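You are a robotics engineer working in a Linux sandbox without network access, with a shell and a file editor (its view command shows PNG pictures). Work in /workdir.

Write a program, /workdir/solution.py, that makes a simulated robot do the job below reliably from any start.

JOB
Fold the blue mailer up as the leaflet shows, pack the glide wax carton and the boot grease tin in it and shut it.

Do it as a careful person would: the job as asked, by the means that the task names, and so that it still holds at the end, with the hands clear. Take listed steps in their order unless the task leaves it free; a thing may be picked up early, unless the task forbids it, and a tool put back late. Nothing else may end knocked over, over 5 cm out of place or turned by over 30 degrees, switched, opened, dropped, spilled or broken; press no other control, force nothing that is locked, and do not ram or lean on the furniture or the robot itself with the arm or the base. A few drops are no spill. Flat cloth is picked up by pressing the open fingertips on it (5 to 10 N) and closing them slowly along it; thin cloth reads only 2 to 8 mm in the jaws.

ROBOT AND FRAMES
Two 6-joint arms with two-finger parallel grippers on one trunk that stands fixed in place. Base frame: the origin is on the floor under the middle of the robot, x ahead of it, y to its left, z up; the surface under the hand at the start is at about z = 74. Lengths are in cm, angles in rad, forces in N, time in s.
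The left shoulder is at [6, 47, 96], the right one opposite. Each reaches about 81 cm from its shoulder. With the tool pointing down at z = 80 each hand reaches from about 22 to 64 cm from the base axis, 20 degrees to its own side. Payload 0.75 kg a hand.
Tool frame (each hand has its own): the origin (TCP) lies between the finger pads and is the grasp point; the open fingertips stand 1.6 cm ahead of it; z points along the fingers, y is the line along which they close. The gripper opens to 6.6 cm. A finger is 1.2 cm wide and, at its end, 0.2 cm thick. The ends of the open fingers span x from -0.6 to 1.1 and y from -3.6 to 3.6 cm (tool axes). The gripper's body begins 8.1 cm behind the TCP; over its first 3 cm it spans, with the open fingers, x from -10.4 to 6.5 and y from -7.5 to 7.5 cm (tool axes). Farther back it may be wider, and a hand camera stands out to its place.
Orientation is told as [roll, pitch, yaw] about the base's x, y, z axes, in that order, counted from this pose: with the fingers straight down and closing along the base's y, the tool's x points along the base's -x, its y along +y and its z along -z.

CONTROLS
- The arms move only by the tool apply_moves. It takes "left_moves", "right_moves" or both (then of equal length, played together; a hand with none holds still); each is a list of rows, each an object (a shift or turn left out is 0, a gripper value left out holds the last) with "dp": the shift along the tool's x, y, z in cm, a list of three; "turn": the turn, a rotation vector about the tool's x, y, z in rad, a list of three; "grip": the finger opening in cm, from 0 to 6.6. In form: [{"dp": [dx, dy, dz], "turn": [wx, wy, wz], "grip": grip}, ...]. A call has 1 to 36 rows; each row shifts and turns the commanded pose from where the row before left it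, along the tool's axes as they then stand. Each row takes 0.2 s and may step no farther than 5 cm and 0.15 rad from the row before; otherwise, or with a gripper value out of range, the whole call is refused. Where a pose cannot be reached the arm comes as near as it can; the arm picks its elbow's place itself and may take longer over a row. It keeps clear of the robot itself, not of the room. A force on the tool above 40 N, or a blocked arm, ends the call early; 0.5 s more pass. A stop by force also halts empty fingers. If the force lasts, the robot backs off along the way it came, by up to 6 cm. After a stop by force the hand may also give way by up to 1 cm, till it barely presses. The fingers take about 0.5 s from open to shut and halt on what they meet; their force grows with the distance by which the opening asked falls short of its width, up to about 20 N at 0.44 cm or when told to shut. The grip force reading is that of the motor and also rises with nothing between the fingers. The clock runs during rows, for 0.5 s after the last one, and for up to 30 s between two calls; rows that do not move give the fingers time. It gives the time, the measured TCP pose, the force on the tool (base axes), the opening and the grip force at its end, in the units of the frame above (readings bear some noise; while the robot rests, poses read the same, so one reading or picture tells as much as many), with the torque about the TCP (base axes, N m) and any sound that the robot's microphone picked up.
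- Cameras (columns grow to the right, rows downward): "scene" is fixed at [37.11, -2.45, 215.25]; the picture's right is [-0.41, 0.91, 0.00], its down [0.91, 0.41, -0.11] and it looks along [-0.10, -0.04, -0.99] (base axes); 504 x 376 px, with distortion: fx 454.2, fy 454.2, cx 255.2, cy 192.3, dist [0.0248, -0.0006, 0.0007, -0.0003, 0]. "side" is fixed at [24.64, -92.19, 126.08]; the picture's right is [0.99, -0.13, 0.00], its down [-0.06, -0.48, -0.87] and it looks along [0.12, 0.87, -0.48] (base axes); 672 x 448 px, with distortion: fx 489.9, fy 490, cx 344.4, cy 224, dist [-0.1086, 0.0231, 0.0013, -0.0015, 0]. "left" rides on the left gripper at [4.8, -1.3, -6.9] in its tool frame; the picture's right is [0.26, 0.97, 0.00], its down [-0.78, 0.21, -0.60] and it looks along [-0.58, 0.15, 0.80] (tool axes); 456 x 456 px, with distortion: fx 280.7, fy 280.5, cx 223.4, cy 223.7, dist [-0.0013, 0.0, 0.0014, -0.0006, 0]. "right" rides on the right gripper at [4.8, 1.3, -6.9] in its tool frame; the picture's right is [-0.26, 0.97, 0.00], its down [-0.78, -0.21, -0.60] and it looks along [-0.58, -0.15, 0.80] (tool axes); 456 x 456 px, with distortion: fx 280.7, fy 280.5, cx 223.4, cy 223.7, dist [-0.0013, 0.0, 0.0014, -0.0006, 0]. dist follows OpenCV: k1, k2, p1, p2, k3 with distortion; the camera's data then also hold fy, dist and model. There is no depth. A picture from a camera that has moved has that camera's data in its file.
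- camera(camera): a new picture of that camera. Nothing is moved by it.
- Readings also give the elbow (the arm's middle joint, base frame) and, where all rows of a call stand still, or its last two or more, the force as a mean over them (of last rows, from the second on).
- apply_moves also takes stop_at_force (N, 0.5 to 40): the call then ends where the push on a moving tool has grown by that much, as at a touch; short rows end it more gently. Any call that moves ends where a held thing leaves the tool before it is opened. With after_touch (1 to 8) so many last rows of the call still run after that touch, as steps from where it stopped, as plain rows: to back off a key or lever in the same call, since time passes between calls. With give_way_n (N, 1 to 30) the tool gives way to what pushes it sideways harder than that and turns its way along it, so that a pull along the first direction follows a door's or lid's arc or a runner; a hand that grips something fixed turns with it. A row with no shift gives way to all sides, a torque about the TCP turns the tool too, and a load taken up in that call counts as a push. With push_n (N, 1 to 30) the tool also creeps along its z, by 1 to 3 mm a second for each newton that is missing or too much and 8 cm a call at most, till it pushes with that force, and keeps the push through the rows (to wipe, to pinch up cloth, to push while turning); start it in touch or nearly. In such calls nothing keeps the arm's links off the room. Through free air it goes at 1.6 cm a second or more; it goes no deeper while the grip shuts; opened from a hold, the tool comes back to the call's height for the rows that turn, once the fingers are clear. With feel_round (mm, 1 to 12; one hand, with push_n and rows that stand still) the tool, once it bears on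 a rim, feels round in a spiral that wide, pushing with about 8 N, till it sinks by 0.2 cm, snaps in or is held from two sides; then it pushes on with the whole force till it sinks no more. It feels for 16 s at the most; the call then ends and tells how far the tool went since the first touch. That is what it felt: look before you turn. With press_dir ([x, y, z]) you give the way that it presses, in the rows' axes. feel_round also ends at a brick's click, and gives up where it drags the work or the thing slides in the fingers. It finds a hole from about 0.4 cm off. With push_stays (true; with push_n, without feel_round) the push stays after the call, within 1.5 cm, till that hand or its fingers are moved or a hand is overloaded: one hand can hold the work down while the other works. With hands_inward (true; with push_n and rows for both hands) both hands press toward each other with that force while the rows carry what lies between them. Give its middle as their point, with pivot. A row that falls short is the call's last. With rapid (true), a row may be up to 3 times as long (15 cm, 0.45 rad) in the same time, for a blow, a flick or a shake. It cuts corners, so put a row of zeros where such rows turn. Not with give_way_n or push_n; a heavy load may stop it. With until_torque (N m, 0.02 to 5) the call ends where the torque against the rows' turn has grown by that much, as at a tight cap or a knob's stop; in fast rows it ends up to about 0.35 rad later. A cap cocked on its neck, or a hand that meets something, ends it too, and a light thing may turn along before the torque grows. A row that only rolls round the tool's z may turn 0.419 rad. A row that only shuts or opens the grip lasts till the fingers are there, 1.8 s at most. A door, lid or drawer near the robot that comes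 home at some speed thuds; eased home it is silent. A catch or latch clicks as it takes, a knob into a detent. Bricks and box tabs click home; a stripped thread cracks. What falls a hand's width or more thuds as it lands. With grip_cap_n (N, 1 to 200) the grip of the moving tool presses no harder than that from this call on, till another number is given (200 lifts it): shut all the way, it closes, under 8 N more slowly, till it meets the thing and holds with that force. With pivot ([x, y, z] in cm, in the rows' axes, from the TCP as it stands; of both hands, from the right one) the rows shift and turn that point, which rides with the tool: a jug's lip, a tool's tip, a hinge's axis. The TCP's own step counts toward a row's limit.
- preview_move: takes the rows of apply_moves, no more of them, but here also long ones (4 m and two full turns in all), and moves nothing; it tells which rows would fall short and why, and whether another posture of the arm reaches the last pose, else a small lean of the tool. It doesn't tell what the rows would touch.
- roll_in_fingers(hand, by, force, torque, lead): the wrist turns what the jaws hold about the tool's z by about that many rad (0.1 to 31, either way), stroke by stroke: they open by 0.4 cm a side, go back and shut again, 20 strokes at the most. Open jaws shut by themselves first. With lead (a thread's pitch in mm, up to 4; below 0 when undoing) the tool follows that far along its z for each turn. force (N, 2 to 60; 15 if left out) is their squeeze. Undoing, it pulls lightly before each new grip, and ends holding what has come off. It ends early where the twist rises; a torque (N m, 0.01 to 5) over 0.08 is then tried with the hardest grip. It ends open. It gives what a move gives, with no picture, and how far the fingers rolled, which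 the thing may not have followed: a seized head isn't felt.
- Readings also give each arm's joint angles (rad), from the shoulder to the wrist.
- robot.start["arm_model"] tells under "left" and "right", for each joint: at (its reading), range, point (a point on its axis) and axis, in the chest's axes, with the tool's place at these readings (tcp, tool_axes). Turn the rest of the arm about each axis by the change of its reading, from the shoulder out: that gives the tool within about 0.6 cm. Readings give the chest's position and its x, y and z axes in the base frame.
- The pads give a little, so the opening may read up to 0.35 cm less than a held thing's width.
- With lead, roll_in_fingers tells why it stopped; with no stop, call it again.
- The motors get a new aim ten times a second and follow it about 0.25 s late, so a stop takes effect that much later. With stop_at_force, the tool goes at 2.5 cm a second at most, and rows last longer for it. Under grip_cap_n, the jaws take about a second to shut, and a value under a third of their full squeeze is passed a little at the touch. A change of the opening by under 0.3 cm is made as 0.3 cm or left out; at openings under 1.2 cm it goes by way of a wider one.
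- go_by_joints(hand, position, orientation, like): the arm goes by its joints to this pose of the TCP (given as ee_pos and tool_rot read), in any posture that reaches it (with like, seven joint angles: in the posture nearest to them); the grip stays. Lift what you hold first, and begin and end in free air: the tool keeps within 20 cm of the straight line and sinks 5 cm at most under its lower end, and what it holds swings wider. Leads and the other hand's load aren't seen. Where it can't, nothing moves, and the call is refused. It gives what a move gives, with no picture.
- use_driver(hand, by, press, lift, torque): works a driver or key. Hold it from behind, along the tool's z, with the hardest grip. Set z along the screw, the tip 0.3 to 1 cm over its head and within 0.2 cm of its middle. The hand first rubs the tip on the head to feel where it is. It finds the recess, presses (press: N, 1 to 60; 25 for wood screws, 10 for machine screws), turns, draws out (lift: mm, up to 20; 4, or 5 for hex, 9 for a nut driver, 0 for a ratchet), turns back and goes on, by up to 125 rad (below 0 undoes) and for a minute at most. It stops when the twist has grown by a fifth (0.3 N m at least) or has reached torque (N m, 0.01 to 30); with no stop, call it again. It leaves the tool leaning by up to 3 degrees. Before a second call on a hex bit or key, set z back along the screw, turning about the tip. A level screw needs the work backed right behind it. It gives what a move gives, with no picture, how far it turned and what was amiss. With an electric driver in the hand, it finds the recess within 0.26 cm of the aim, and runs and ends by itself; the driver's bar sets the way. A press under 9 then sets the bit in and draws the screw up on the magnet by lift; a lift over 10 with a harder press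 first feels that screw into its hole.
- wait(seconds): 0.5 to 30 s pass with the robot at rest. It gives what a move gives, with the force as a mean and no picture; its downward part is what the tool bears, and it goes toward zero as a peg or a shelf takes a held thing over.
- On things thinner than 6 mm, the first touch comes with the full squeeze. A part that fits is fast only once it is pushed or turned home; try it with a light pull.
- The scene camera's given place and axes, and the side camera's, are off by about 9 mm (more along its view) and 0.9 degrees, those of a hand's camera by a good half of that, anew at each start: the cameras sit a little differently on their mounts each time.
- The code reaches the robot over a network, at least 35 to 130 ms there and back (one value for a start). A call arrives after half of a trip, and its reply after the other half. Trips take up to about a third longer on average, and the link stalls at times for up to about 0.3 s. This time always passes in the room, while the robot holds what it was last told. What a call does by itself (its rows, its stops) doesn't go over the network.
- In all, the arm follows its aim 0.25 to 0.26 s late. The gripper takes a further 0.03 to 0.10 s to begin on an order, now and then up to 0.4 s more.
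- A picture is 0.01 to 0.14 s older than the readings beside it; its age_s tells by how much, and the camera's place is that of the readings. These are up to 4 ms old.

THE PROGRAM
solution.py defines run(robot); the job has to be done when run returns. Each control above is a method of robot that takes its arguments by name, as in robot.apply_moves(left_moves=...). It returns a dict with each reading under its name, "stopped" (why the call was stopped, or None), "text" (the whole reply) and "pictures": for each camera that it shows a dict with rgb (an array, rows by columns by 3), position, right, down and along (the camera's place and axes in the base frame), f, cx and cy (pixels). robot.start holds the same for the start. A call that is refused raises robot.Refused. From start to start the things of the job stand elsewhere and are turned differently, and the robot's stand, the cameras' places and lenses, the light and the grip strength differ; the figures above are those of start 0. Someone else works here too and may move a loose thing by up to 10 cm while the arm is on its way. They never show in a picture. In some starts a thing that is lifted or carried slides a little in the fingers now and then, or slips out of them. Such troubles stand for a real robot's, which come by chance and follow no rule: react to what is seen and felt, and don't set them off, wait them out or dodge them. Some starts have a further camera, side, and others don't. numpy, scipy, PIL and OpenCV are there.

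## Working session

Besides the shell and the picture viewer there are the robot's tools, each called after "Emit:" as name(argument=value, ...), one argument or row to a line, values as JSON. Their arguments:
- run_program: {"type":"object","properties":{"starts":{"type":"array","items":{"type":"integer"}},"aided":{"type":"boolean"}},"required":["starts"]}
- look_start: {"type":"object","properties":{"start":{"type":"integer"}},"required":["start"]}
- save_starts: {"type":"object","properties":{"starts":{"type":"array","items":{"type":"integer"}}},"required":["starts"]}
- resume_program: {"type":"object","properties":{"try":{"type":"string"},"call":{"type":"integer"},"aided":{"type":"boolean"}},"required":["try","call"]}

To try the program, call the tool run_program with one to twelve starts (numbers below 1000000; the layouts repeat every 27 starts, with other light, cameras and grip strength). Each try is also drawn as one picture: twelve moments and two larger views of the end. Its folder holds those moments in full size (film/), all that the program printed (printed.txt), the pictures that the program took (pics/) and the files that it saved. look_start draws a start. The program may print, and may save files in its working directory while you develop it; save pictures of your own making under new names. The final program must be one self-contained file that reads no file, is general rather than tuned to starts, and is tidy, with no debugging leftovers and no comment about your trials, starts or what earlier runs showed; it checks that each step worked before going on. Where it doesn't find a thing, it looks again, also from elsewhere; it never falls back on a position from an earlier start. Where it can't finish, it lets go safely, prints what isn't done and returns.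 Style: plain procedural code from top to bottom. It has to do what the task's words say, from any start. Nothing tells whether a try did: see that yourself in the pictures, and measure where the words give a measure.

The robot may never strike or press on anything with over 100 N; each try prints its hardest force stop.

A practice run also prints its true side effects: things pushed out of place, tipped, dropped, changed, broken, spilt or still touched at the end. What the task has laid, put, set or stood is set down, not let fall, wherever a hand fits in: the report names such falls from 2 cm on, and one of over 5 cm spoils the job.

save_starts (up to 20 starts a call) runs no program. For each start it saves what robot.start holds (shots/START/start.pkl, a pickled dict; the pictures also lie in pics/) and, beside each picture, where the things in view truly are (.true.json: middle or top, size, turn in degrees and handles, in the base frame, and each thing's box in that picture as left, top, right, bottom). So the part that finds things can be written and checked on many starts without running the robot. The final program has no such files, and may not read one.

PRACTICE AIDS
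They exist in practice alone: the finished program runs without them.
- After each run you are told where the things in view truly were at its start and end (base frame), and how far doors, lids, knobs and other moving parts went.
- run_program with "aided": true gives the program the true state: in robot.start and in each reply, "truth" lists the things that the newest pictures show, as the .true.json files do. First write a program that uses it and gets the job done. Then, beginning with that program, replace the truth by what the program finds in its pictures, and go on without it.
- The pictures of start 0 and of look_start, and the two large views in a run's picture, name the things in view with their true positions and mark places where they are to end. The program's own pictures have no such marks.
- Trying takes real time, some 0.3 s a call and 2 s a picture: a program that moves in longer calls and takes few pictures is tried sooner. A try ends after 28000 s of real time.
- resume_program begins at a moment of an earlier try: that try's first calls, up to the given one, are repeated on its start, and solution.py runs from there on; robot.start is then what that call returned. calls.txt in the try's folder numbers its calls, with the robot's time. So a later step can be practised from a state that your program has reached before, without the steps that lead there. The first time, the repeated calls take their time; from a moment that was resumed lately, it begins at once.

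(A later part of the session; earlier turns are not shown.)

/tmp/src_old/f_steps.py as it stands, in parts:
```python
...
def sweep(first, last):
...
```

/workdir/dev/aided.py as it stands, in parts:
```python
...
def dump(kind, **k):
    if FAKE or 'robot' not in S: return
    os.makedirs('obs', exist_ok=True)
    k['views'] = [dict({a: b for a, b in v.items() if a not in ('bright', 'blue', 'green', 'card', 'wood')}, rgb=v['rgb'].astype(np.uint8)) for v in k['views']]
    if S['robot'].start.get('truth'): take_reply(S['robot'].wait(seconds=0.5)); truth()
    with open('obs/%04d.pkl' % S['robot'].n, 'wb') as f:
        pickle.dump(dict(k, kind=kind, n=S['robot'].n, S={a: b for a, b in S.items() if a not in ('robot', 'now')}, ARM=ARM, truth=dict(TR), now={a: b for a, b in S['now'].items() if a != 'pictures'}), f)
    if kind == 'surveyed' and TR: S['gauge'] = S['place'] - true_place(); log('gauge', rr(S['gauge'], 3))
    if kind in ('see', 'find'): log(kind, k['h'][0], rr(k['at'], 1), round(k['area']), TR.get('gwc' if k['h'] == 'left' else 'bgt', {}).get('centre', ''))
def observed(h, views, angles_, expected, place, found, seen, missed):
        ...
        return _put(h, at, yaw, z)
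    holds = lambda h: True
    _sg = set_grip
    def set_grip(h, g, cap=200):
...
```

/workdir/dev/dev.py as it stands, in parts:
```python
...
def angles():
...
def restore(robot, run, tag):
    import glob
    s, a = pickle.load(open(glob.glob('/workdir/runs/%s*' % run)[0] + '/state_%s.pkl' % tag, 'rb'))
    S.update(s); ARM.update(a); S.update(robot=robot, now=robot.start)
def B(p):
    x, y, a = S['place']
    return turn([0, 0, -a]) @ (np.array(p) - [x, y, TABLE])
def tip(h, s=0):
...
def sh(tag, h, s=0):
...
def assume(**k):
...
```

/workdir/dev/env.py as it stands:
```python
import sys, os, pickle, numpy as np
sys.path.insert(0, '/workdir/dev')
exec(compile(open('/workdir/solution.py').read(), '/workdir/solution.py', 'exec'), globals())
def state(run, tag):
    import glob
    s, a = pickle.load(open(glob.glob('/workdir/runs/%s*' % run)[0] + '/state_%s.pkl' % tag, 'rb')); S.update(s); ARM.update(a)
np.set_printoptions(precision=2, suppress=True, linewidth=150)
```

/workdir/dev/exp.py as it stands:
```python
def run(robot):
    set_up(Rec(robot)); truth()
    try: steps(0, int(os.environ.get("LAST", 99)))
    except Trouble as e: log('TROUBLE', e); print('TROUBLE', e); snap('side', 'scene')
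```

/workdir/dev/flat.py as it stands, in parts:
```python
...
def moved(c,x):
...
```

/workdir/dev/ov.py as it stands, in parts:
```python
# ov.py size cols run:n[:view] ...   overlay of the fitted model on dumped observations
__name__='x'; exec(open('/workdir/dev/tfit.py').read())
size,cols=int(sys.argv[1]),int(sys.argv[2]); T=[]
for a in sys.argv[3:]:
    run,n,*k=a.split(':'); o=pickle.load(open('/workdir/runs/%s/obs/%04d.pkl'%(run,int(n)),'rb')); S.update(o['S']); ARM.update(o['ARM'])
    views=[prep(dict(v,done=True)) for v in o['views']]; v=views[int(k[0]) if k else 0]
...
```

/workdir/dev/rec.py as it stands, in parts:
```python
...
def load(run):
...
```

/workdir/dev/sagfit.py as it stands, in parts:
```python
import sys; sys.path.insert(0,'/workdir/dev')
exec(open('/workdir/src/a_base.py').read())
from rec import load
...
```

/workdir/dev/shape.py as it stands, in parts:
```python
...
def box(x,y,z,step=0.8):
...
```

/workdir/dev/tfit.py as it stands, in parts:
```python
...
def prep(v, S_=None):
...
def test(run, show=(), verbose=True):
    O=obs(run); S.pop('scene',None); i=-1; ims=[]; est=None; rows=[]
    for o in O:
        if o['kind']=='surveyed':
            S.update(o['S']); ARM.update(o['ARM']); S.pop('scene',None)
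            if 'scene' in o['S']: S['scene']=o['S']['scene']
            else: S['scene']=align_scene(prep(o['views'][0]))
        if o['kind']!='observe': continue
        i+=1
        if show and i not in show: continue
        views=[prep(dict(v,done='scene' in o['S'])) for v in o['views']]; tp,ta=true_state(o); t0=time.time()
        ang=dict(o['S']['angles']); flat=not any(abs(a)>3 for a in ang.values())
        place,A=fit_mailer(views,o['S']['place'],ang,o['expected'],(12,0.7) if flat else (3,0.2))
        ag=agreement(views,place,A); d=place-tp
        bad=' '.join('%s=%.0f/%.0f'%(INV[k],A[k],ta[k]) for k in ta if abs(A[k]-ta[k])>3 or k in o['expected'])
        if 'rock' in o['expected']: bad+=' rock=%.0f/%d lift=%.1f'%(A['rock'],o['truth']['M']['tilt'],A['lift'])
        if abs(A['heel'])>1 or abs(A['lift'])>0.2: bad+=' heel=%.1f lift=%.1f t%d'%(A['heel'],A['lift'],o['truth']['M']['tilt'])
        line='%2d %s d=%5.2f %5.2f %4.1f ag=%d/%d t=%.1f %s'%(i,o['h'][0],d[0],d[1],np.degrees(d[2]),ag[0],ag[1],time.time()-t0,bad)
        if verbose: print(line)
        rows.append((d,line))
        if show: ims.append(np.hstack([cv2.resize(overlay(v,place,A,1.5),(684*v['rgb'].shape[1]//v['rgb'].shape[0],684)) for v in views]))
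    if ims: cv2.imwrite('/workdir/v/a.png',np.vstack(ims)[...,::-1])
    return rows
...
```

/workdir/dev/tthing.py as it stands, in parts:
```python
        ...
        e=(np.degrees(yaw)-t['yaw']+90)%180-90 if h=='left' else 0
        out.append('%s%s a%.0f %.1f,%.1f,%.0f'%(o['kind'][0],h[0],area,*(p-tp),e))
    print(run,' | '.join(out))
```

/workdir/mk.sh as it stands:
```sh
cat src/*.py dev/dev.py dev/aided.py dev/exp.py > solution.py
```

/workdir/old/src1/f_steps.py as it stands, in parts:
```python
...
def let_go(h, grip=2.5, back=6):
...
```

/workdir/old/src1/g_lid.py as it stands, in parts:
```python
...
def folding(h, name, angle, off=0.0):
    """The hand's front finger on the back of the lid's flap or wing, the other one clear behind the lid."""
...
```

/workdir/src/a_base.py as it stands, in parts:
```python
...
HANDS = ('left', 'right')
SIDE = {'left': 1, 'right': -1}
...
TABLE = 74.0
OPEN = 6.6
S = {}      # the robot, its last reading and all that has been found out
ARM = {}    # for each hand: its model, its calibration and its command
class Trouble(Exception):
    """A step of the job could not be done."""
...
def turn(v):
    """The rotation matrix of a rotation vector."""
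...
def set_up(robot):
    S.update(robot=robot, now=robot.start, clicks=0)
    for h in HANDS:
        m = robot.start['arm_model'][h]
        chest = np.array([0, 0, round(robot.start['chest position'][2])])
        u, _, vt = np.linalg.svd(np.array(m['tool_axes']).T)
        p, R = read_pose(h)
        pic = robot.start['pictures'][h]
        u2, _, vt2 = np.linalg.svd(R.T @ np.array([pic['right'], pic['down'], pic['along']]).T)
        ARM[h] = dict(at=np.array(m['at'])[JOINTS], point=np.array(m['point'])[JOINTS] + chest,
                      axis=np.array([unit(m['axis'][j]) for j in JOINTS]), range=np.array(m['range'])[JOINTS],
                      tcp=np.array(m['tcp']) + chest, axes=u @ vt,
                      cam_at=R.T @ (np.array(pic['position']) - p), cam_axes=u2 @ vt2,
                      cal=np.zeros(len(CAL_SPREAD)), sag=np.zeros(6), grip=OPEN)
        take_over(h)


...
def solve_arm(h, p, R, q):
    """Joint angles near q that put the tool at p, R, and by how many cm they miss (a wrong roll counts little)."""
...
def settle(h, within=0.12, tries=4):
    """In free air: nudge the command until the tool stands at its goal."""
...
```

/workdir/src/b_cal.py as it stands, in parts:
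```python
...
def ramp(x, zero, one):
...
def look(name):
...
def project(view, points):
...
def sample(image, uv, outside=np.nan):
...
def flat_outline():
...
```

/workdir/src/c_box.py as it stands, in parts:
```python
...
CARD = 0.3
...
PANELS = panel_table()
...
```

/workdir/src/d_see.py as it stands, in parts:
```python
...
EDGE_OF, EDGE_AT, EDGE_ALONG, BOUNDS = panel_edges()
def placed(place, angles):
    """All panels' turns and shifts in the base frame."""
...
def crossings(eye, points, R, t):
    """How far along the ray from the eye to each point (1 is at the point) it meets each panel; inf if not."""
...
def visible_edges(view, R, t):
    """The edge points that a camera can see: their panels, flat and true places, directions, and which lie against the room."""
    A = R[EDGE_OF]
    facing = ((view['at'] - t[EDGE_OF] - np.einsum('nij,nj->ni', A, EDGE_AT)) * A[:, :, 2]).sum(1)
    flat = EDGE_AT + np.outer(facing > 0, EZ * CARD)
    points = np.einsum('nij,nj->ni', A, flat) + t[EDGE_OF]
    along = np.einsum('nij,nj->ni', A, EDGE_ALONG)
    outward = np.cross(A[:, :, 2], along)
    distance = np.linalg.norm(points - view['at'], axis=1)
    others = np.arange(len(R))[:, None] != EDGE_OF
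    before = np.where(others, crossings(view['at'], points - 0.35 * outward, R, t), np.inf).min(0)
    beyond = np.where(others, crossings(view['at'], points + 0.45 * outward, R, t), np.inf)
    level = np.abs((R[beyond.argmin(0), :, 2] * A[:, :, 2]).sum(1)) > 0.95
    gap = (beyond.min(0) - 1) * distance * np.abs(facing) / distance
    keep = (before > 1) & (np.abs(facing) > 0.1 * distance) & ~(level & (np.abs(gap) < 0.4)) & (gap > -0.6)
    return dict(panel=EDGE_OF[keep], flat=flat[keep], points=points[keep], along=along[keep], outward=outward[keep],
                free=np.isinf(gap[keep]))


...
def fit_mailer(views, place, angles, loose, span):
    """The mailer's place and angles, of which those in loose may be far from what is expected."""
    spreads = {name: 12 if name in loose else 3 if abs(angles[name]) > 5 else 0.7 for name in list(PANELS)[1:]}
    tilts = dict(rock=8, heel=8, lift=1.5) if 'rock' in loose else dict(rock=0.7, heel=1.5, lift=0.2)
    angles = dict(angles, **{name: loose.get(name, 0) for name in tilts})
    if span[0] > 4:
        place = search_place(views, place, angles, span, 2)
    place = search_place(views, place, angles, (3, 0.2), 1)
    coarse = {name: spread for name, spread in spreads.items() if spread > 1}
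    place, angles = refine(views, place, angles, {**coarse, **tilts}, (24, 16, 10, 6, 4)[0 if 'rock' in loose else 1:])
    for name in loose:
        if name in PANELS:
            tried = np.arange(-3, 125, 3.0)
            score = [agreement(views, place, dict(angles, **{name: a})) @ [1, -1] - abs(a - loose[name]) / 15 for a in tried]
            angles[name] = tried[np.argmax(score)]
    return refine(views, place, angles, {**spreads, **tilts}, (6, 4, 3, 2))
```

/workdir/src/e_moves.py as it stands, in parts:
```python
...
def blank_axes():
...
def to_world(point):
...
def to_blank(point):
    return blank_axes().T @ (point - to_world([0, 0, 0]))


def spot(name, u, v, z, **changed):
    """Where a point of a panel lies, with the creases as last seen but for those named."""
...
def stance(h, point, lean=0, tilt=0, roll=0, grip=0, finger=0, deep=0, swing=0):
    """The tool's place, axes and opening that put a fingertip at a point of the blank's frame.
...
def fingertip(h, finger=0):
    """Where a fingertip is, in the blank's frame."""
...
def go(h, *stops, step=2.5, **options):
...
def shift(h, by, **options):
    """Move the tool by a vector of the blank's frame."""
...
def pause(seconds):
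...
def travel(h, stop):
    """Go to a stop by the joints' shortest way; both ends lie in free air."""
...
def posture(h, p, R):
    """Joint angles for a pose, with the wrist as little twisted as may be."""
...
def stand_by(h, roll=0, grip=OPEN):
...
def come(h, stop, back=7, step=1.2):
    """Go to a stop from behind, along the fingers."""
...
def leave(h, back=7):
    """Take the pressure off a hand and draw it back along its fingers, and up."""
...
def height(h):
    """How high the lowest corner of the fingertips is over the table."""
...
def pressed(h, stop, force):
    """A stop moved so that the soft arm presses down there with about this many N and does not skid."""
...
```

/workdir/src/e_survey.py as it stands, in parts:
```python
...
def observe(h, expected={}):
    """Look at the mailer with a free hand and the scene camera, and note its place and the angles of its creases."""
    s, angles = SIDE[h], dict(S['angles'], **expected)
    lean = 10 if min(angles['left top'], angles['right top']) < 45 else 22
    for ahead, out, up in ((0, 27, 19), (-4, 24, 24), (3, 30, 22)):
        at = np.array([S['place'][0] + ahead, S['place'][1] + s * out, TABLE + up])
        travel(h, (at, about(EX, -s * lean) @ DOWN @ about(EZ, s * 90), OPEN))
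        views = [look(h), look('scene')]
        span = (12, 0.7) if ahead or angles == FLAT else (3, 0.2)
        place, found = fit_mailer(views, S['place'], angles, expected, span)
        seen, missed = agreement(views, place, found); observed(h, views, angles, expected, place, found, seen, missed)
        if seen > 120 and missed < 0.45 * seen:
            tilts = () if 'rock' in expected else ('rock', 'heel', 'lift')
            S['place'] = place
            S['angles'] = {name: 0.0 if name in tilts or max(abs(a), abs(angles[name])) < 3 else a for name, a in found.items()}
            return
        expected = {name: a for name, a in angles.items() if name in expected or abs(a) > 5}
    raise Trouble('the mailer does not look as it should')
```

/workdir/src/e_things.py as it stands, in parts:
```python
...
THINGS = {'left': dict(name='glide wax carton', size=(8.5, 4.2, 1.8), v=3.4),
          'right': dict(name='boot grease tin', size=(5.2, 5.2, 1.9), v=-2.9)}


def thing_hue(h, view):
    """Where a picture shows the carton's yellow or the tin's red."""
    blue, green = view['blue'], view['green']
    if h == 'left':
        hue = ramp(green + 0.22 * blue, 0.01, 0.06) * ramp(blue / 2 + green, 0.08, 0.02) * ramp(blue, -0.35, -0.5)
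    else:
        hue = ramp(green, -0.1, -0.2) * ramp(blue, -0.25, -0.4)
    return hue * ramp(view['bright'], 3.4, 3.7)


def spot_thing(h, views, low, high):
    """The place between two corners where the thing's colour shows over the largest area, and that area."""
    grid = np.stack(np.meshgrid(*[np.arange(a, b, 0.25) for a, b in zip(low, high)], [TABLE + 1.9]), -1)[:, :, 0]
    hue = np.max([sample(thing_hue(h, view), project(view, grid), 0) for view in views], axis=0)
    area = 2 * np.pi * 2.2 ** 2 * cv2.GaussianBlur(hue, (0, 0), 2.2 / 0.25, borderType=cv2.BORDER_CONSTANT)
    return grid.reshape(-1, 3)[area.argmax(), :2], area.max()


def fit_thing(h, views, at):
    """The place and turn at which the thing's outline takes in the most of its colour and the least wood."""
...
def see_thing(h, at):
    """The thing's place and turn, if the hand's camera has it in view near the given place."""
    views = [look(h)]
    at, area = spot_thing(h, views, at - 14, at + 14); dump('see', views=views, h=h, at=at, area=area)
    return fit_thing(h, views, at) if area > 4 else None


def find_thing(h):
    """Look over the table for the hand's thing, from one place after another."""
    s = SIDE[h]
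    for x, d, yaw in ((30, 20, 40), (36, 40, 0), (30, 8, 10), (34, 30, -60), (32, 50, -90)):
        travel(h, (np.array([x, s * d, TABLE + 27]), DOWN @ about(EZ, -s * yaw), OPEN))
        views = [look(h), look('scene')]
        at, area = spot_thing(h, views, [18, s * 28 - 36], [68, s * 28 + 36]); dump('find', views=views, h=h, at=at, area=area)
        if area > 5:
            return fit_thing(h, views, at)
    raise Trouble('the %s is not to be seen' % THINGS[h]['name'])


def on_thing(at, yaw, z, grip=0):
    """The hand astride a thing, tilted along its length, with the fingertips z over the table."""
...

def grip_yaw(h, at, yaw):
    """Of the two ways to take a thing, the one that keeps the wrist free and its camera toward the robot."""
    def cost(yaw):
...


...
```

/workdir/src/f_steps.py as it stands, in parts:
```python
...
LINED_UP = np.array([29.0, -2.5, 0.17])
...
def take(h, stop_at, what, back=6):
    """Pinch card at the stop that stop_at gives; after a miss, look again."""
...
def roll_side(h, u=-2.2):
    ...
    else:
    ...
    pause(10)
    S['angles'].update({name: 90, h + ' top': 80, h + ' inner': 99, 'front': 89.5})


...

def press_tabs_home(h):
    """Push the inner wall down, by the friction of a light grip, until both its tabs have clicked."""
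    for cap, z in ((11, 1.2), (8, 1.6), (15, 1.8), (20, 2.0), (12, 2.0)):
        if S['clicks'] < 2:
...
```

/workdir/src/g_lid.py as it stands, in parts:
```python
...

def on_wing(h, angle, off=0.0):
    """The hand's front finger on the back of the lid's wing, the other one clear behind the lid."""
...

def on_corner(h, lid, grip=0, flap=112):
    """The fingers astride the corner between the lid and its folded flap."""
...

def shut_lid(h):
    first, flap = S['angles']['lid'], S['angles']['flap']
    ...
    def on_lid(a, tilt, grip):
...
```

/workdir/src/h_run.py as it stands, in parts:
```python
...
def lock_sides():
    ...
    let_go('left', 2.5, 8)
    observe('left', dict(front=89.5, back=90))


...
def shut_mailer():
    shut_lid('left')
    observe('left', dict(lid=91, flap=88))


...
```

```bash
cd /workdir && cp -r src old/src_056 && python3 - <<'E'
import re
p='src/e_things.py'; s=open(p).read()
s=s.replace("""        hue = ramp(green + 0.22 * blue, 0.01, 0.06) * ramp(blue / 2 + green, 0.08, 0.02) * ramp(blue, -0.35, -0.5)
""","""        yellow = green + 0.22 * blue - 0.06 * ramp(view['rgb'][..., 0], 240, 252)
        hue = ramp(yellow, -0.005, 0.03) * ramp(blue / 2 + green, 0.08, 0.02) * ramp(blue, -0.35, -0.5)
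""")
s=s.replace("""    \"\"\"The place between two corners where the thing's colour shows over the largest area, and that area.\"\"\"
    grid = np.stack(np.meshgrid(*[np.arange(a, b, 0.25) for a, b in zip(low, high)], [TABLE + 1.9]), -1)[:, :, 0]
    hue = np.max([sample(thing_hue(h, view), project(view, grid), 0) for view in views], axis=0)
""","""    \"\"\"The place between two corners, outside the box, where the thing's colour shows over the largest area, and that area.\"\"\"
    grid = np.stack(np.meshgrid(*[np.arange(a, b, 0.25) for a, b in zip(low, high)], [TABLE + 1.9]), -1)[:, :, 0]
    hue = np.max([sample(thing_hue(h, view), project(view, grid), 0) for view in views], axis=0)
    hue *= (np.abs(to_blank(grid)[..., :2]) > [6, 9.5]).any(-1)
""")
s=s.replace("if area > 4 else None","if area > 3 else None").replace("if area > 5:","if area > 4:")
a=s.index("def grip_yaw"); 
s=s[:a]+'''def bearing(h, at):
    x, y = at[:2] - ARM[h]['point'][0, :2]
    return np.arctan2(y, x)


def twist_of(h, at, yaw):
    """How far the wrist is rolled from its stop, at which the bulky side of the hand faces the shoulder."""
    return SIDE[h] * (yaw - bearing(h, at)) % (2 * np.pi)


def grip_yaw(h, at, yaw):
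    """The turn at which to take a thing, within the wrist's range and clear of the mailer and the leaflet."""
    R, t = placed(S['place'], S['angles'])
    mailer = np.einsum('nij,nj->ni', R[EDGE_OF], EDGE_AT) + t[EDGE_OF]

    def cost(yaw):
        p, R, _ = on_thing(at, yaw, 1)
        hand, twist = HAND_CORNERS @ R.T + p, twist_of(h, at, yaw)
        gap = np.linalg.norm(hand[:, None] - mailer, axis=2).min()
        return 50 * (abs(twist - np.pi) > 2.84) + 3 * max(0, 4 - gap) + 0.7 * max(0, hand[:, 0].max() - 55) + abs(twist - 1) / 2
    if h == 'right':
        return min(np.arange(0, 6.2, 0.2), key=cost)
    askew = [(yaw + half + off, 8 * abs(off)) for half in (0, np.pi) for off in (0, 0.17, -0.17, 0.34, -0.34)]
    return min(askew, key=lambda way: cost(way[0]) + way[1])[0]


def holds(h):
    return abs(S['now'][h + '_opening'] - THINGS[h]['size'][1]) < 0.8


def pick_up(h):
    """Find the hand's thing, take it and lift it just off the table; gives its place, the hand's turn and the fingertips' height."""
    for _ in range(4):
        at, yaw = find_thing(h)
        for _ in range(4):
            before, first = at, grip_yaw(h, at, yaw)
            travel(h, on_thing(at, first, 9, OPEN))
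            at, yaw = see_thing(h, at) or find_thing(h)
            if np.linalg.norm(at - before) < 2.5:
                break
        yaw = grip_yaw(h, at, yaw)
        if abs(twist_of(h, at, yaw) - twist_of(h, before, first)) > 0.4:
            travel(h, on_thing(at, yaw, 9, OPEN))
        travel(h, on_thing(at, yaw, 3.2, OPEN))
        settle(h)
        go(h, on_thing(at, yaw, 0.6, OPEN), step=0.6)
        settle(h, 0.2)
        low = fingertip(h)[2]
        set_grip(h, 0, 11); sh('picked', h)
        if holds(h) and low < 1.3:
            shift(h, [0, 0, 1.3], step=0.7)
            return at, yaw, low
        set_grip(h, OPEN)
        shift(h, [0, 0, 10])
    raise Trouble('the %s cannot be picked up' % THINGS[h]['name'])


def carry(h, start, end, z):
    """Take a thing low over the table from one place and turn to another, rolling the wrist where there is room."""
    first, last = twist_of(h, *start), twist_of(h, *end)
    room = [[37, SIDE[h] * 34, twist] for twist in (first, last) if abs(last - first) > 0.6]
    marks = np.array([[*start[0][:2], first], *room, [*end[0][:2], last]])
    way = np.concatenate([np.linspace(a, b, 5)[1:] for a, b in zip(marks, marks[1:])])
    go(h, *[on_thing(x, bearing(h, x) + SIDE[h] * x[2], z) for x in way], step=2)


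def put_down(h, at, yaw, z):
    """Set the held thing down and let it go; False if it had slipped out."""
    go(h, on_thing(at, yaw, z + 1.2), step=1.5)
    if holds(h):
        settle(h, 0.2)
        go(h, on_thing(at, yaw, z - 0.2), step=0.4); sh('down', h)
    held = holds(h)
    set_grip(h, min(OPEN, THINGS[h]['size'][1] + 1.2))
    shift(h, [0, 0, 3], step=0.8)
    return held


def in_the_way(h, points):
    """Which of these places are too near to the blank, as it lies and is lined up, or to the hands' work."""
    near = points[:, 0] < 42
    outline = flat_outline()[0][::4]
    for part in np.linspace(0, 1, 7):
        x, y, yaw = S['place'] + part * (LINED_UP - S['place'])
        gap = np.linalg.norm(points[:, None] - (outline @ turn([0, 0, yaw]).T)[:, :2] - [x, y], axis=2).min(1)
        near |= gap < THINGS[h]['size'][0] / 2 + 2
    return near | (np.abs(points[:, 1]) < 29)


def set_aside(h):
    """Move the hand's thing to where it is clear of the folding."""
    S['tilt'] = 0
    for _ in range(4):
        at = find_thing(h)[0]
        if not in_the_way(h, at[None])[0]:
            return stand_by(h, 90)
        spots = np.array([[x, SIDE[h] * d] for x in np.arange(42, 51) for d in np.arange(28, 48)], float)
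        free = np.abs(spots[:, 1] - S['place'][1]) < 52
        for margin in ([0, 0], [2, 0], [-2, 0], [0, -2 * SIDE[h]]):
            free &= ~in_the_way(h, spots + margin)
        to = spots[(np.linalg.norm(spots - at, axis=1) + 100 * ~free).argmin()]
        *start, low = pick_up(h)
        yaw = bearing(h, to) + SIDE[h] * 0.7
        carry(h, start, (to, yaw), low + 1.5)
        put_down(h, to, yaw, low)
        shift(h, [0, 0, 7])
    raise Trouble('the %s stays in the way' % THINGS[h]['name'])


def lies_in_box(h):
    """Whether the hand's camera sees something other than card in the hand's half of the box."""
    view = look(h)
    floor = np.array([to_world([u, SIDE[h] * d, 2.2]) for u in np.arange(-4.5, 5.2, 0.5) for d in np.arange(0.5, 7.6, 0.5)])
    area = sample((1 - view['card']) * ramp(view['bright'], 3.7, 4.0), project(view, floor), 0).sum() / 4; dump('inbox', views=[view], h=h, at=[0, 0], area=area)
    return area > 7


def pack(h):
    s, thing = SIDE[h], THINGS[h]
    S['tilt'] = 16
    for _ in range(4):
        *start, low = pick_up(h)
        yaw, at, beside = S['place'][2], to_world([0.6, thing['v'], 0]), to_world([0.3, s * 15, 0])
        carry(h, start, (to_world([0.3, s * 26, 0]), yaw), low + 1.5)
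        go(h, on_thing(beside, yaw, low + 1.4))
        if holds(h):
            go(h, on_thing(beside, yaw, low + 8.2), on_thing(at, yaw, low + 8.2), on_thing(at, yaw, low + 2), step=2)
            set_down = put_down(h, at, yaw, low + CARD)
            shift(h, [-2, 0, 6.5])
            set_grip(h, OPEN)
            seen = lies_in_box(h)
            shift(h, [0, s * 17, 1.5])
            if seen or set_down:
                return
        else:
            set_grip(h, OPEN)
            shift(h, [0, s * 5, 10])
    raise Trouble('the %s is not packed' % thing['name'])
'''
s=s.replace("""size=(5.2, 5.2, 1.9), v=-2.9)}
""","""size=(5.2, 5.2, 1.9), v=-2.9)}
HAND_CORNERS = np.array([[x, side * y, z] for side in (1, -1)
                         for x, y, z in [(-10.8, 2.1, -8.8), (-6, 2.1, -8.8), (-2.8, 7.5, -7.4), (2.8, 7.5, -7.4), (6.6, 2.5, -7)]])
""")
open(p,'w').write(s)
p='src/e_moves.py'; s=open(p).read()
s=s.replace("    return blank_axes().T @ (point - to_world([0, 0, 0]))","    return (point - to_world([0, 0, 0])) @ blank_axes()")
open(p,'w').write(s)
p='dev/aided.py'; s=open(p).read()
s=s.replace("if kind in ('see', 'find')","if kind in ('see', 'find', 'inbox')").replace("    holds = lambda h: True","    holds = lies_in_box = lambda h: True")
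open(p,'w').write(s)
E
./mk.sh; ls runs | grep -E "05[456]" | tr '\n' ' '; python3 dev/tthing.py 055_start0 055_start2 055_start15 055_start25 056_start1 056_start4 056_start8 056_start14 056_start19 056_start23
```

```text
054_start0 054_start15 054_start2 054_start25 055_start0 055_start15 055_start2 055_start25 056_start1 056_start14 056_start19 056_start23 056_start4 056_start8 Traceback (most recent call last):
  File "/workdir/dev/tthing.py", line 4, in <module>
    O=obs(run); S.pop('scene',None); out=[]
  File "/workdir/dev/ob.py", line 5, in obs
    with open(d+'/obs.pkl','rb') as f:
         ~~~~^^^^^^^^^^^^^^^^^^^
FileNotFoundError: [Errno 2] No such file or directory: '/workdir/runs/055_start0/obs.pkl'
```

```bash
cd /workdir && cat dev/ob.py; cat > dev/ob.py <<'E'
import pickle,glob,os
def obs(run):
    d='/workdir/runs/%s'%run
    return [pickle.load(open(f,'rb')) for f in sorted(glob.glob(d+'/obs/*.pkl'))]
E
ls runs/05[4-6]*/obs | wc -l; python3 dev/tthing.py 054_start0 054_start2 054_start15 054_start25 055_start0 055_start2 055_start15 055_start25 056_start1 056_start4 056_start8 056_start14 056_start19 056_start23
```

```text
import pickle,glob,os
def obs(run):
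    out=[]; d=glob.glob('/workdir/runs/%s*'%run)[0]
    if os.path.isdir(d+'/obs'): return [pickle.load(open(f,'rb')) for f in sorted(glob.glob(d+'/obs/*.pkl'))]
    with open(d+'/obs.pkl','rb') as f:
        while True:
            try: out.append(pickle.load(f))
            except EOFError: return out
278
054_start0 
054_start2 
054_start15 
054_start25 
055_start0 
055_start2 
055_start15 
055_start25 
056_start1 fl a16 0.3,0.1,-1 | fl a16 0.3,0.1,1 | sl a10 2.1,1.5,1 | sl a5 0.2,-0.0,2 | fl a17 0.5,0.1,1 | sl a9 2.6,2.0,2 | sl a5 0.4,-0.1,5 | fl a17 0.4,0.1,1 | fl a19 0.4,0.1,1 | fr a15 -0.0,-0.5,0 | fr a15 -0.1,-0.3,0 | sr a14 -0.2,-0.2,0 | fr a15 0.1,-0.3,0 | fl a19 0.4,0.1,-0 | sl a11 0.2,0.2,-0 | sl a8 0.8,-1.1,-1 | fr a15 0.2,-0.5,0 | sr a13 -0.1,-0.2,0 | sr a13 0.0,-0.1,0
056_start4 fl a18 -0.2,0.1,-2 | fl a18 -0.1,0.2,-0 | sl a11 -0.9,1.5,1 | fl a16 -0.1,0.3,1 | fr a16 0.7,-1.0,0 | fr a16 0.5,-1.0,0 | sr a13 0.4,-0.1,0 | fr a16 0.7,-0.8,0 | fl a16 -0.1,0.2,1 | sl a12 -0.3,0.2,0 | sl a6 4.0,0.2,-77 | fl a14 0.3,-0.0,-9 | sl a2 0.4,1.5,-89 | fl a14 0.3,-0.0,-8 | fl a0 25.1,70.8,4 | fl a0 19.2,36.1,-20 | fl a1 25.2,62.7,49 | fl a0 18.0,60.4,26 | fl a1 13.1,66.1,72
056_start8 fl a16 0.3,0.5,-0 | fl a16 0.3,0.5,-0 | sl a13 0.0,0.1,-0 | fl a18 0.2,0.4,-0 | fr a12 -0.0,-0.2,0 | fl a18 0.3,0.5,1 | sl a12 0.1,0.1,-0 | sl a2 -4.8,-2.4,-69 | fl a3 7.1,3.5,-0 | sl a1 -4.6,2.7,22 | fl a0 7.7,3.5,-8 | fl a0 26.8,64.6,-86 | fl a0 29.9,22.1,-56 | fl a0 6.5,-2.7,35 | sl a2 0.7,1.0,1 | sl a0 -10.5,-1.5,90 | fl a0 -2.0,66.5,86 | fl a0 8.1,63.8,-72 | fl a3 0.5,0.2,-13 | sl a0 2.5,0.2,86 | fl a0 25.2,69.1,-79 | fl a0 26.5,25.3,-45 | fl a7 0.7,-0.2,-6 | fl a1 -2.6,0.7,27 | fl a0 1.7,-1.0,-62 | fl a7 1.4,-0.4,-22
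056_start14 fl a16 0.2,0.6,1 | fl a16 0.2,0.6,1 | sl a10 -0.3,0.0,2 | fl a16 0.1,0.8,1 | fr a15 0.4,-0.2,0 | fl a17 0.1,0.6,2 | sl a10 -0.3,0.3,1 | sl a0 5.7,-3.7,78 | fr a15 0.4,-0.1,0 | sr a13 0.3,0.1,0 | sr a7 0.2,-0.0,0
056_start19 fl a18 0.1,0.4,1 | fl a18 0.1,0.3,2 | sl a13 0.0,-0.1,-0 | fl a19 0.2,0.3,0 | fr a14 0.4,-0.5,0 | fr a14 0.4,-0.5,0 | sr a13 0.3,-0.2,0 | fr a15 0.6,-0.5,0 | fl a19 0.1,0.2,3 | sl a6 -0.2,0.1,0 | sl a0 -13.0,-18.3,37 | fr a16 0.7,-0.4,0 | sr a13 0.3,-0.1,0 | sr a3 0.1,-0.2,0
056_start23 fl a7 -0.6,0.8,-0 | fl a7 -0.6,0.8,-0 | sl a7 -0.3,0.1,0 | fl a17 -0.1,0.4,2 | fr a14 0.4,-0.6,0 | fr a15 0.4,-0.6,0 | sr a14 0.4,-0.1,0 | fr a16 0.6,-0.5,0 | fl a17 -0.1,0.4,0 | sl a10 -0.4,0.2,-0 | fl a15 0.1,0.3,2 | sl a10 -0.4,0.3,1 | sl a2 0.1,0.2,0 | fr a15 0.5,-0.5,0 | sr a13 0.2,0.0,0 | sr a0 -11.8,-17.2,0
```

```bash
cd /workdir && cat > dev/vthing.py <<'E'
# vthing.py size cols run:n[:view] ... : hue mask and fitted outline
__name__='x'; exec(open('/workdir/dev/tfit.py').read())
size,cols=int(sys.argv[1]),int(sys.argv[2]); T=[]
for a in sys.argv[3:]:
    run,n,*k=a.split(':'); o=pickle.load(open('/workdir/runs/%s/obs/%04d.pkl'%(run,int(n)),'rb')); S.update(o['S']); ARM.update(o['ARM'])
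    views=[prep(dict(v,done=True)) for v in o['views']]; v=views[int(k[0]) if k else 0]; h=o['h']; s=SIDE[h]
    at,area=spot_thing(h,views,*(([18,s*28-36],[68,s*28+36]) if o['kind']=='find' else (np.array(o['at'])-14,np.array(o['at'])+14)))
    p,yaw=fit_thing(h,views,at); L,W,H=THINGS[h]['size']
    im=v['rgb'].astype(np.uint8).copy(); m=np.dstack([np.uint8(255*thing_hue(h,v)),np.uint8(120*v['wood']),np.uint8(200*v['card'])])
    for z in (0,H):
        c=np.array([[a_*L/2,b*W/2,z] for a_,b in [[1,1],[1,-1],[-1,-1],[-1,1]]])@turn([0,0,yaw]).T+[*p,TABLE]
        for i in (im,m): cv2.polylines(i,[np.int32(project(v,c))],True,(0,255,0),1)
    im=cv2.resize(np.vstack([im,m]),(size,2*size),interpolation=cv2.INTER_AREA); cv2.putText(im,'%s a%.0f'%(a,area),(3,12),0,0.4,(255,255,0),1); T.append(im)
while len(T)%cols: T.append(T[0]*0)
cv2.imwrite('/workdir/v/a.png',np.vstack([np.hstack(T[i:i+cols]) for i in range(0,len(T),cols)])[...,::-1])
E
grep -E " (see|find) l" runs/056_start1/log.txt | head -9; grep -E " (see|find) l" runs/056_start4/log.txt | head -4;  grep -E " (see|find) l" runs/056_start23/log.txt | head -3
```

```text
57 find l [53.2,27] 16 [54.6,26.4,74.9]
61 find l [53.2,27] 16 [54.6,26.4,74.9]
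64 see l [55.4,28.2] 9 [54.6,26.4,74.9]
67 see l [56.4,29.2] 4 [54.6,26.4,74.9]
71 find l [53.5,27] 16 [54.6,26.4,74.9]
74 see l [55.2,28.4] 9 [54.6,26.4,74.9]
77 see l [56.4,29.3] 4 [54.6,26.4,74.9]
81 find l [53.5,27] 16 [54.6,26.4,74.9]
97 find l [49.5,28] 18 [50.5,28.6,74.9]
57 find l [40.8,23.8] 17 [42.4,24,74.9]
61 find l [40.8,24] 17 [42.4,24,74.9]
64 see l [40.6,25] 11 [42.4,24,74.9]
80 find l [43.5,29.8] 16 [44.9,28.7,74.9]
57 find l [33.5,26.5] 7 [36.5,24.9,74.9]
61 find l [33.5,26.5] 7 [36.5,24.9,74.9]
64 see l [34.2,26.4] 7 [36.5,24.9,74.9]
```

```bash
cd /workdir && python3 dev/vthing.py 280 5 056_start1:64 056_start1:67 056_start4:64 056_start23:57 056_start19:525
```

```text
(no output)
```

View /workdir/v/a.png

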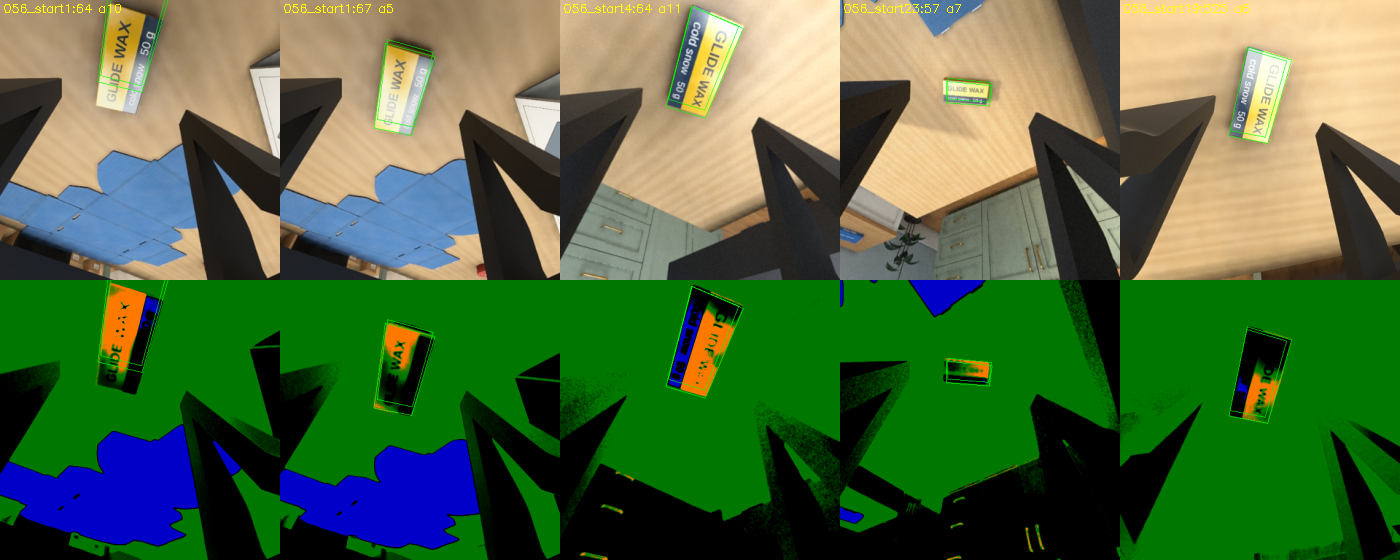

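```bash
cd /workdir && python3 - <<'E'
p='src/e_things.py'; s=open(p).read()
s=s.replace("""            before, first = at, grip_yaw(h, at, yaw)
            travel(h, on_thing(at, first, 9, OPEN))
""","""            before, yaw = at, grip_yaw(h, at, yaw)
            travel(h, on_thing(at + [2 * np.cos(yaw), 2 * np.sin(yaw)], yaw, 9, OPEN))
""")
s=s.replace("""        if abs(twist_of(h, at, yaw) - twist_of(h, before, first)) > 0.4:
            travel(h, on_thing(at, yaw, 9, OPEN))
""","""        travel(h, on_thing(at, yaw, 9, OPEN))
""")
s=s.replace("""        return 50 * (abs(twist - np.pi) > 2.84) + 3 * max(0, 4 - gap) + 0.7 * max(0, hand[:, 0].max() - 55) + abs(twist - 1) / 2
""","""        beyond = max(0, hand[:, 0].max() - 55, 18 - hand[:, 0].min())
        return 50 * (abs(twist - np.pi) > 2.84) + 3 * max(0, 4 - gap) + 0.7 * beyond + abs(twist - 1) / 2
""").replace("within the wrist's range and clear of the mailer and the leaflet","within the wrist's range and clear of the mailer, the leaflet and the robot")
open(p,'w').write(s)

p='src/d_see.py'; s=open(p).read()
s=s.replace("""    before = np.where(others, crossings(view['at'], points - 0.35 * outward, R, t), np.inf).min(0)
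    beyond = np.where(others, crossings(view['at'], points + 0.45 * outward, R, t), np.inf)
""","""    middle = points + A[:, :, 2] * (CARD / 2 - flat[:, 2:])
    before = np.where(others, crossings(view['at'], points - 0.35 * outward, R, t), np.inf).min(0)
    beyond = np.where(others, crossings(view['at'], middle + 0.45 * outward, R, t), np.inf)
""")
s=s.replace("""    spreads = {name: 12 if name in loose else 3 if abs(angles[name]) > 5 else 0.7 for name in list(PANELS)[1:]}
""","""    spreads = {name: 12 if name in loose else 3 if abs(angles[name]) > 5 else 0.7
               for name in list(PANELS)[1:] if name not in S['fixed']}
""")
open(p,'w').write(s)

p='src/a_base.py'; s=open(p).read()
s=s.replace("S.update(robot=robot, now=robot.start, clicks=0)","S.update(robot=robot, now=robot.start, clicks=0, fixed=set())")
open(p,'w').write(s)

p='src/e_survey.py'; s=open(p).read()
s=s.replace("""        expected = {name: a for name, a in angles.items() if name in expected or abs(a) > 5}
    raise Trouble('the mailer does not look as it should')
""","""        expected = {name: a for name, a in angles.items() if name in expected or abs(a) > 5 and name not in S['fixed']}
    raise Trouble('the mailer does not look as it should')


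def fix_angles(angles):
    \"\"\"Note the angles of creases that can no longer move, and that are mostly hidden.\"\"\"
    S['angles'].update(angles)
    S['fixed'].update(angles)
""")
open(p,'w').write(s)

p='src/f_steps.py'; s=open(p).read()
s=s.replace("""    S['angles'].update({name: 90, h + ' top': 80, h + ' inner': 99, 'front': 89.5})
""","""    S['angles']['front'] = 89.5
""")
s=s.replace("""    press_tabs_home(h)
""","""    press_tabs_home(h)
    fix_angles({h + ' outer': 90, h + ' top': 81, h + ' inner': 98, h + ' front ear': 90, h + ' back ear': 90})
""")
open(p,'w').write(s)

p='src/g_lid.py'; s=open(p).read()
a=s.index("def on_wing("); b=s.index("def on_corner")
s=s[:a]+'''def bend_wing(h):
    """Pinch the wing from its end and twist it, so that its stiff new crease does not turn the whole box."""
    name = h + ' wing'

    def at(a, grip=0):
        return stance(h, spot(name, 18.3, SIDE[h] * 10.2, CARD / 2, **{name: a}), 75, 0, 90, grip, swing=-a)
    take(h, lambda: at(S['angles'][name], 3.5), 'wing', 8)
    go(h, *[at(a) for a in sweep(S['angles'][name] + 5, 85, 5)], step=0.7); sh('twisted', h)
    go(h, *[at(a) for a in sweep(80, 42)], step=1.2); assume(**{h[0] + 'lw': 45})
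    let_go(h, 2.5, 6)
    observe(h, {name: 44})


def on_wing(h, angle, off=0.0):
    """The hand's front finger on the back of the lid's wing, the other one clear behind the lid."""
    name = h + ' wing'
    tip = spot(name, 17.9, SIDE[h] * 12.2, -off - np.interp(angle, [0, 60], [0.6, 0]), **{name: angle})
    lid = spot('lid', 20, 0, 0)[0]
    return stance(h, tip, 75, 0, 90, np.clip(lid + np.interp(angle, [130, 170], [0.9, 0.1]) - tip[0], 1.5, OPEN), -1)


def squeeze_wing(h):
    """Fold the wing flat on the lid and hold it there."""
    name = h + ' wing'
    for _ in range(4):
        if S['angles'][name] < 28:
            bend_wing(h)
        first = S['angles'][name]
        come(h, on_wing(h, first, 1.3), back=8)
        settle(h, 0.2)
        go(h, *[on_wing(h, a) for a in sweep(first, 168, 5)], step=0.5); sh('folded', h, -SIDE[h])
        if 0.45 < set_grip(h, 0) < 1.3:
            S['angles'][name] = 172
            return
        set_grip(h, 1.8)
        leave(h, 10)
        observe(h, {name: first})
    raise Trouble('the %s wing does not fold' % h)


def ease_off_wing(h):
    go(h, *[on_wing(h, a) for a in sweep(165, 95, 5)], step=0.6)
    S['angles'][h + ' wing'] = 103
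    leave(h, 8)


'''+s[b:]
a=s.index("def shut_lid(")
s=s[:a]+'''def on_lid(h, angle, tilt, grip):
    return stance(h, spot('lid', 19.7, SIDE[h] * 2, 0, lid=angle), 5, tilt, 90, grip, 1)


def tuck_flap(h):
    """Fold the flap under with the fingers, lower the lid until the flap is behind the front wall, and leave one finger on the lid."""
    first, flap = S['angles']['lid'], S['angles']['flap']

    def on_flap_back(a, off=0.0):
        return stance(h, spot('flap', 26.3, SIDE[h] * 2, -off, flap=a), np.interp(first, [0, 45], [30, 5]), first - 34, 90, np.interp(a, [60, 110], [5.4, 4.4]), -1)
    travel(h, moved(on_flap_back(flap, 3), [0, SIDE[h] * 16, 0]))
    go(h, on_flap_back(flap, 3), on_flap_back(flap, 1), step=1.2)
    settle(h, 0.2)
    go(h, *[on_flap_back(a) for a in sweep(flap, 108, 5)], step=0.4); sh('flap', h)
    set_grip(h, 0, 12); sh('corner', h)
    go(h, *[pressed(h, on_corner(h, a), 5) for a in sweep(first, 70, 4)], step=0.6); sh('lid70', h); assume(L=70)
    width = S['now'][h + '_opening']
    go(h, pressed(h, on_lid(h, 72, 36, width + 0.5), 5), pressed(h, on_lid(h, 75, 20, 4.6), 5), step=0.4, grip_cap_n=200); sh('rolled', h)


def press_lid(h, force):
    go(h, *[pressed(h, on_lid(h, a, 1.3 * (90 - a), 4.6), 5) for a in sweep(77, 90, 4)], step=0.3); sh('90', h)
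    go(h, pressed(h, on_lid(h, 90, 0, 4.6), force), step=0.3); sh('press', h)
    pause(30)
    leave(h)


def shut_lid(h):
    for force in (12, 15, 18, 18):
        if S['angles']['lid'] < 68:
            tuck_flap(h)
        else:
            come(h, on_lid(h, S['angles']['lid'] - 8, 17, 4.6))
        press_lid(h, force)
        pause(5)
        observe(h, dict(lid=91, flap=88))
        if S['angles']['lid'] > 86:
            return
    raise Trouble('the lid does not stay shut')
'''
open(p,'w').write(s)

p='src/h_run.py'; s=open(p).read()
s=s.replace("""    observe('left', dict(front=89.5, back=90))
""","""    fix_angles(dict(front=90, back=90))
    observe('left')
""")
s=s.replace("""    shut_lid('left')
    observe('left', dict(lid=91, flap=88))
""","""    shut_lid('left')
    stand_by('left', 90)
""")
open(p,'w').write(s)
p='dev/dev.py'; s=open(p).read()
s=s.replace("S.update(s); ARM.update(a); S.update(robot=robot, now=robot.start)","""S.update(s); ARM.update(a); S.update(robot=robot, now=robot.start)
    if 'fixed' not in S:
        S['fixed'] = set(); fix_angles(dict(front=90, back=90))
        for h in HANDS: fix_angles({h + ' outer': 90, h + ' top': 81, h + ' inner': 98, h + ' front ear': 90, h + ' back ear': 90})""")
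open(p,'w').write(s)
E
./mk.sh; for k in 1 18; do python3 dev/fake.py start $k | sed -n '/== clear/,/SAVED clear/p;/== pack/,$p' | cut -c1-120; done
```

```text
2 == clear_table
54 SAVED clear_table t 0
298 == pack_things
304   near ld405/plate=0.4
305   near ld405/plate=0.6
332 SAVED pack_things t 0
332 == fold_lid
354 TROUBLE the left hand cannot reach [35.3 11.4 87.5]

dry run ok
2 == clear_table
54 SAVED clear_table t 0
298 == pack_things
304   near ld405/plate=0.4
305   near ld405/plate=0.6
332 SAVED pack_things t 0
332 == fold_lid
354 TROUBLE the left hand cannot reach [35.3 11.4 87.5]

dry run ok
```

```bash
cd /workdir && for L in 55 45 35; do sed -i -E "s/SIDE\[h\] \* 10.2, CARD \/ 2, \*\*\{name: a\}\), [0-9]+,/SIDE[h] * 10.2, CARD \/ 2, **{name: a}), $L,/" src/g_lid.py; ./mk.sh; echo L=$L; python3 dev/fake.py start 1 | sed -n '/== fold_lid/,$p' | cut -c1-120; done
```

```text
L=55
332 == fold_lid
354 TROUBLE the left hand cannot reach [35.3 10.9 88. ]

dry run ok
L=45
332 == fold_lid
354 TROUBLE the left hand cannot reach [35.3 10.6 88.2]

dry run ok
L=35
332 == fold_lid
398 SAVED fold_lid t 0
398 == shut_mailer
402   near lrail/flap=-0.3 lrail/plate=0.5
413 SAVED shut_mailer t 0

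dry run ok
```

```bash
cd /workdir && cat > /tmp/t2.py <<'E'
exec(open('/workdir/dev/env.py').read())
state('056_start19','pack_things'); S['angles']['flap']=56
for place in ([32.5,0,0.08],[31,-2,0.2],[34,2,-0.05]):
  S['place']=np.array(place)
  for h in HANDS:
    name=h+' wing'
    for L in (45,35,25):
        def at(a): return stance(h, spot(name, 18.3, SIDE[h] * 10.2, CARD / 2, **{name: a}), L, 0, 90, 0, swing=-a)
        q=posture(h,*at(0)[:2]); out=[]
        for a in range(0,91,5):
            q,m=solve_arm(h,*at(a)[:2],q)
            if a%15==0: out.append('%.1f,%.2f,%.1f%s'%(*q[3:],'!' if m>0.5 else ''))
        print(place,h[0],L,' '.join(out))
E
python3 /tmp/t2.py
```

```text
[32.5, 0, 0.08] l 45 1.2,0.63,-1.8 1.4,0.37,-1.8 1.8,0.10,-1.9 1.6,-0.18,-1.4 1.8,-0.45,-1.4 2.0,-0.70,-1.3 2.2,-0.95,-1.2
[32.5, 0, 0.08] l 35 0.8,0.64,-1.4 0.7,0.43,-1.1 0.3,0.28,-0.4 -0.4,0.32,0.6 -0.7,0.50,1.2 -0.8,0.71,1.5 -0.7,0.92,1.7
[32.5, 0, 0.08] l 25 0.5,0.75,-1.1 0.3,0.62,-0.7 0.1,0.55,-0.2 -0.2,0.57,0.3 -0.4,0.66,0.8 -0.5,0.79,1.1 -0.5,0.95,1.4
[32.5, 0, 0.08] r 45 1.1,0.83,-1.8 1.2,0.57,-1.8 1.4,0.31,-1.7 1.6,0.03,-1.6 1.8,-0.25,-1.5 2.0,-0.51,-1.4 2.1,-0.77,-1.3
[32.5, 0, 0.08] r 35 0.8,0.83,-1.5 0.8,0.61,-1.3 0.6,0.42,-0.8 0.0,0.33,-0.0 -0.5,0.42,0.8 -0.7,0.62,1.2 -0.7,0.84,1.5
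[32.5, 0, 0.08] r 25 0.5,0.91,-1.2 0.4,0.76,-0.9 0.3,0.65,-0.5 0.0,0.61,-0.0 -0.2,0.65,0.5 -0.4,0.76,0.9 -0.4,0.91,1.2
[31, -2, 0.2] l 45 1.4,0.45,-1.8 1.6,0.19,-1.8 3.0,0.01,-3.0! 1.8,-0.36,-1.4 2.0,-0.62,-1.3 2.1,-0.87,-1.3 2.3,-1.11,-1.2
[31, -2, 0.2] l 35 0.8,0.49,-1.2 0.5,0.31,-0.7 -0.3,0.28,0.3 -0.7,0.43,1.1 -0.8,0.64,1.4 -0.7,0.85,1.6 -0.7,1.06,1.8
[31, -2, 0.2] l 25 0.4,0.65,-0.8 0.2,0.56,-0.4 -0.1,0.55,0.2 -0.3,0.62,0.7 -0.4,0.74,1.0 -0.5,0.90,1.3 -0.5,1.06,1.6
[31, -2, 0.2] r 45 1.0,0.94,-1.9 1.2,0.69,-1.8 1.4,0.44,-1.8 1.7,0.16,-1.8 1.6,-0.12,-1.4 1.8,-0.39,-1.4 2.0,-0.64,-1.3
[31, -2, 0.2] r 35 0.8,0.92,-1.6 0.8,0.71,-1.4 0.7,0.49,-1.1 0.4,0.33,-0.5 -0.4,0.34,0.5 -0.7,0.51,1.1 -0.8,0.72,1.4
[31, -2, 0.2] r 25 0.5,0.97,-1.4 0.5,0.81,-1.1 0.4,0.68,-0.7 0.1,0.60,-0.3 -0.1,0.60,0.3 -0.3,0.68,0.7 -0.4,0.82,1.1
[34, 2, -0.05] l 45 1.1,0.80,-1.9 1.2,0.55,-1.8 1.4,0.29,-1.7 2.4,0.02,-2.4 1.7,-0.26,-1.4 1.9,-0.52,-1.4 2.1,-0.78,-1.3
[34, 2, -0.05] l 35 0.8,0.80,-1.6 0.8,0.58,-1.3 0.6,0.39,-0.9 0.1,0.28,-0.1 -0.6,0.37,0.8 -0.7,0.56,1.3 -0.8,0.78,1.5
[34, 2, -0.05] l 25 0.5,0.87,-1.3 0.4,0.72,-1.0 0.3,0.61,-0.5 0.0,0.56,-0.0 -0.2,0.60,0.5 -0.4,0.71,0.9 -0.5,0.85,1.2
[34, 2, -0.05] r 45 1.1,0.70,-1.8 1.3,0.43,-1.7 1.4,0.16,-1.5 1.8,-0.12,-1.7 1.9,-0.39,-1.5 2.1,-0.65,-1.4 2.2,-0.91,-1.3
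[34, 2, -0.05] r 35 0.8,0.73,-1.4 0.7,0.52,-1.0 0.3,0.37,-0.4 -0.3,0.38,0.5 -0.6,0.54,1.0 -0.7,0.75,1.4 -0.7,0.97,1.6
[34, 2, -0.05] r 25 0.5,0.85,-1.1 0.3,0.71,-0.7 0.1,0.64,-0.2 -0.1,0.64,0.3 -0.3,0.72,0.7 -0.4,0.86,1.1 -0.4,1.02,1.3
```

```bash
cd /workdir && ls v | head -50; ls old
```

```text
054_start0.txt
054_start15.txt
054_start2.txt
054_start25.txt
a.png
b.png
blank_avg.png
c.png
dev1.py
src1
src_056
```

```bash
cd /workdir && python3 - <<'E'
import cv2,numpy as np
im=cv2.imread('start0/pics/000_scene.png'); print(im.shape)
import glob
f=sorted(glob.glob('runs/056_start19/pics/*scene*.png'))[-1]; im=cv2.imread(f)
c=im[10:190,280:460]; cv2.imwrite('v/a.png',cv2.resize(c,None,fx=5,fy=5,interpolation=cv2.INTER_CUBIC))
E
ls pics | head
```

```text
(376, 504, 3)
```

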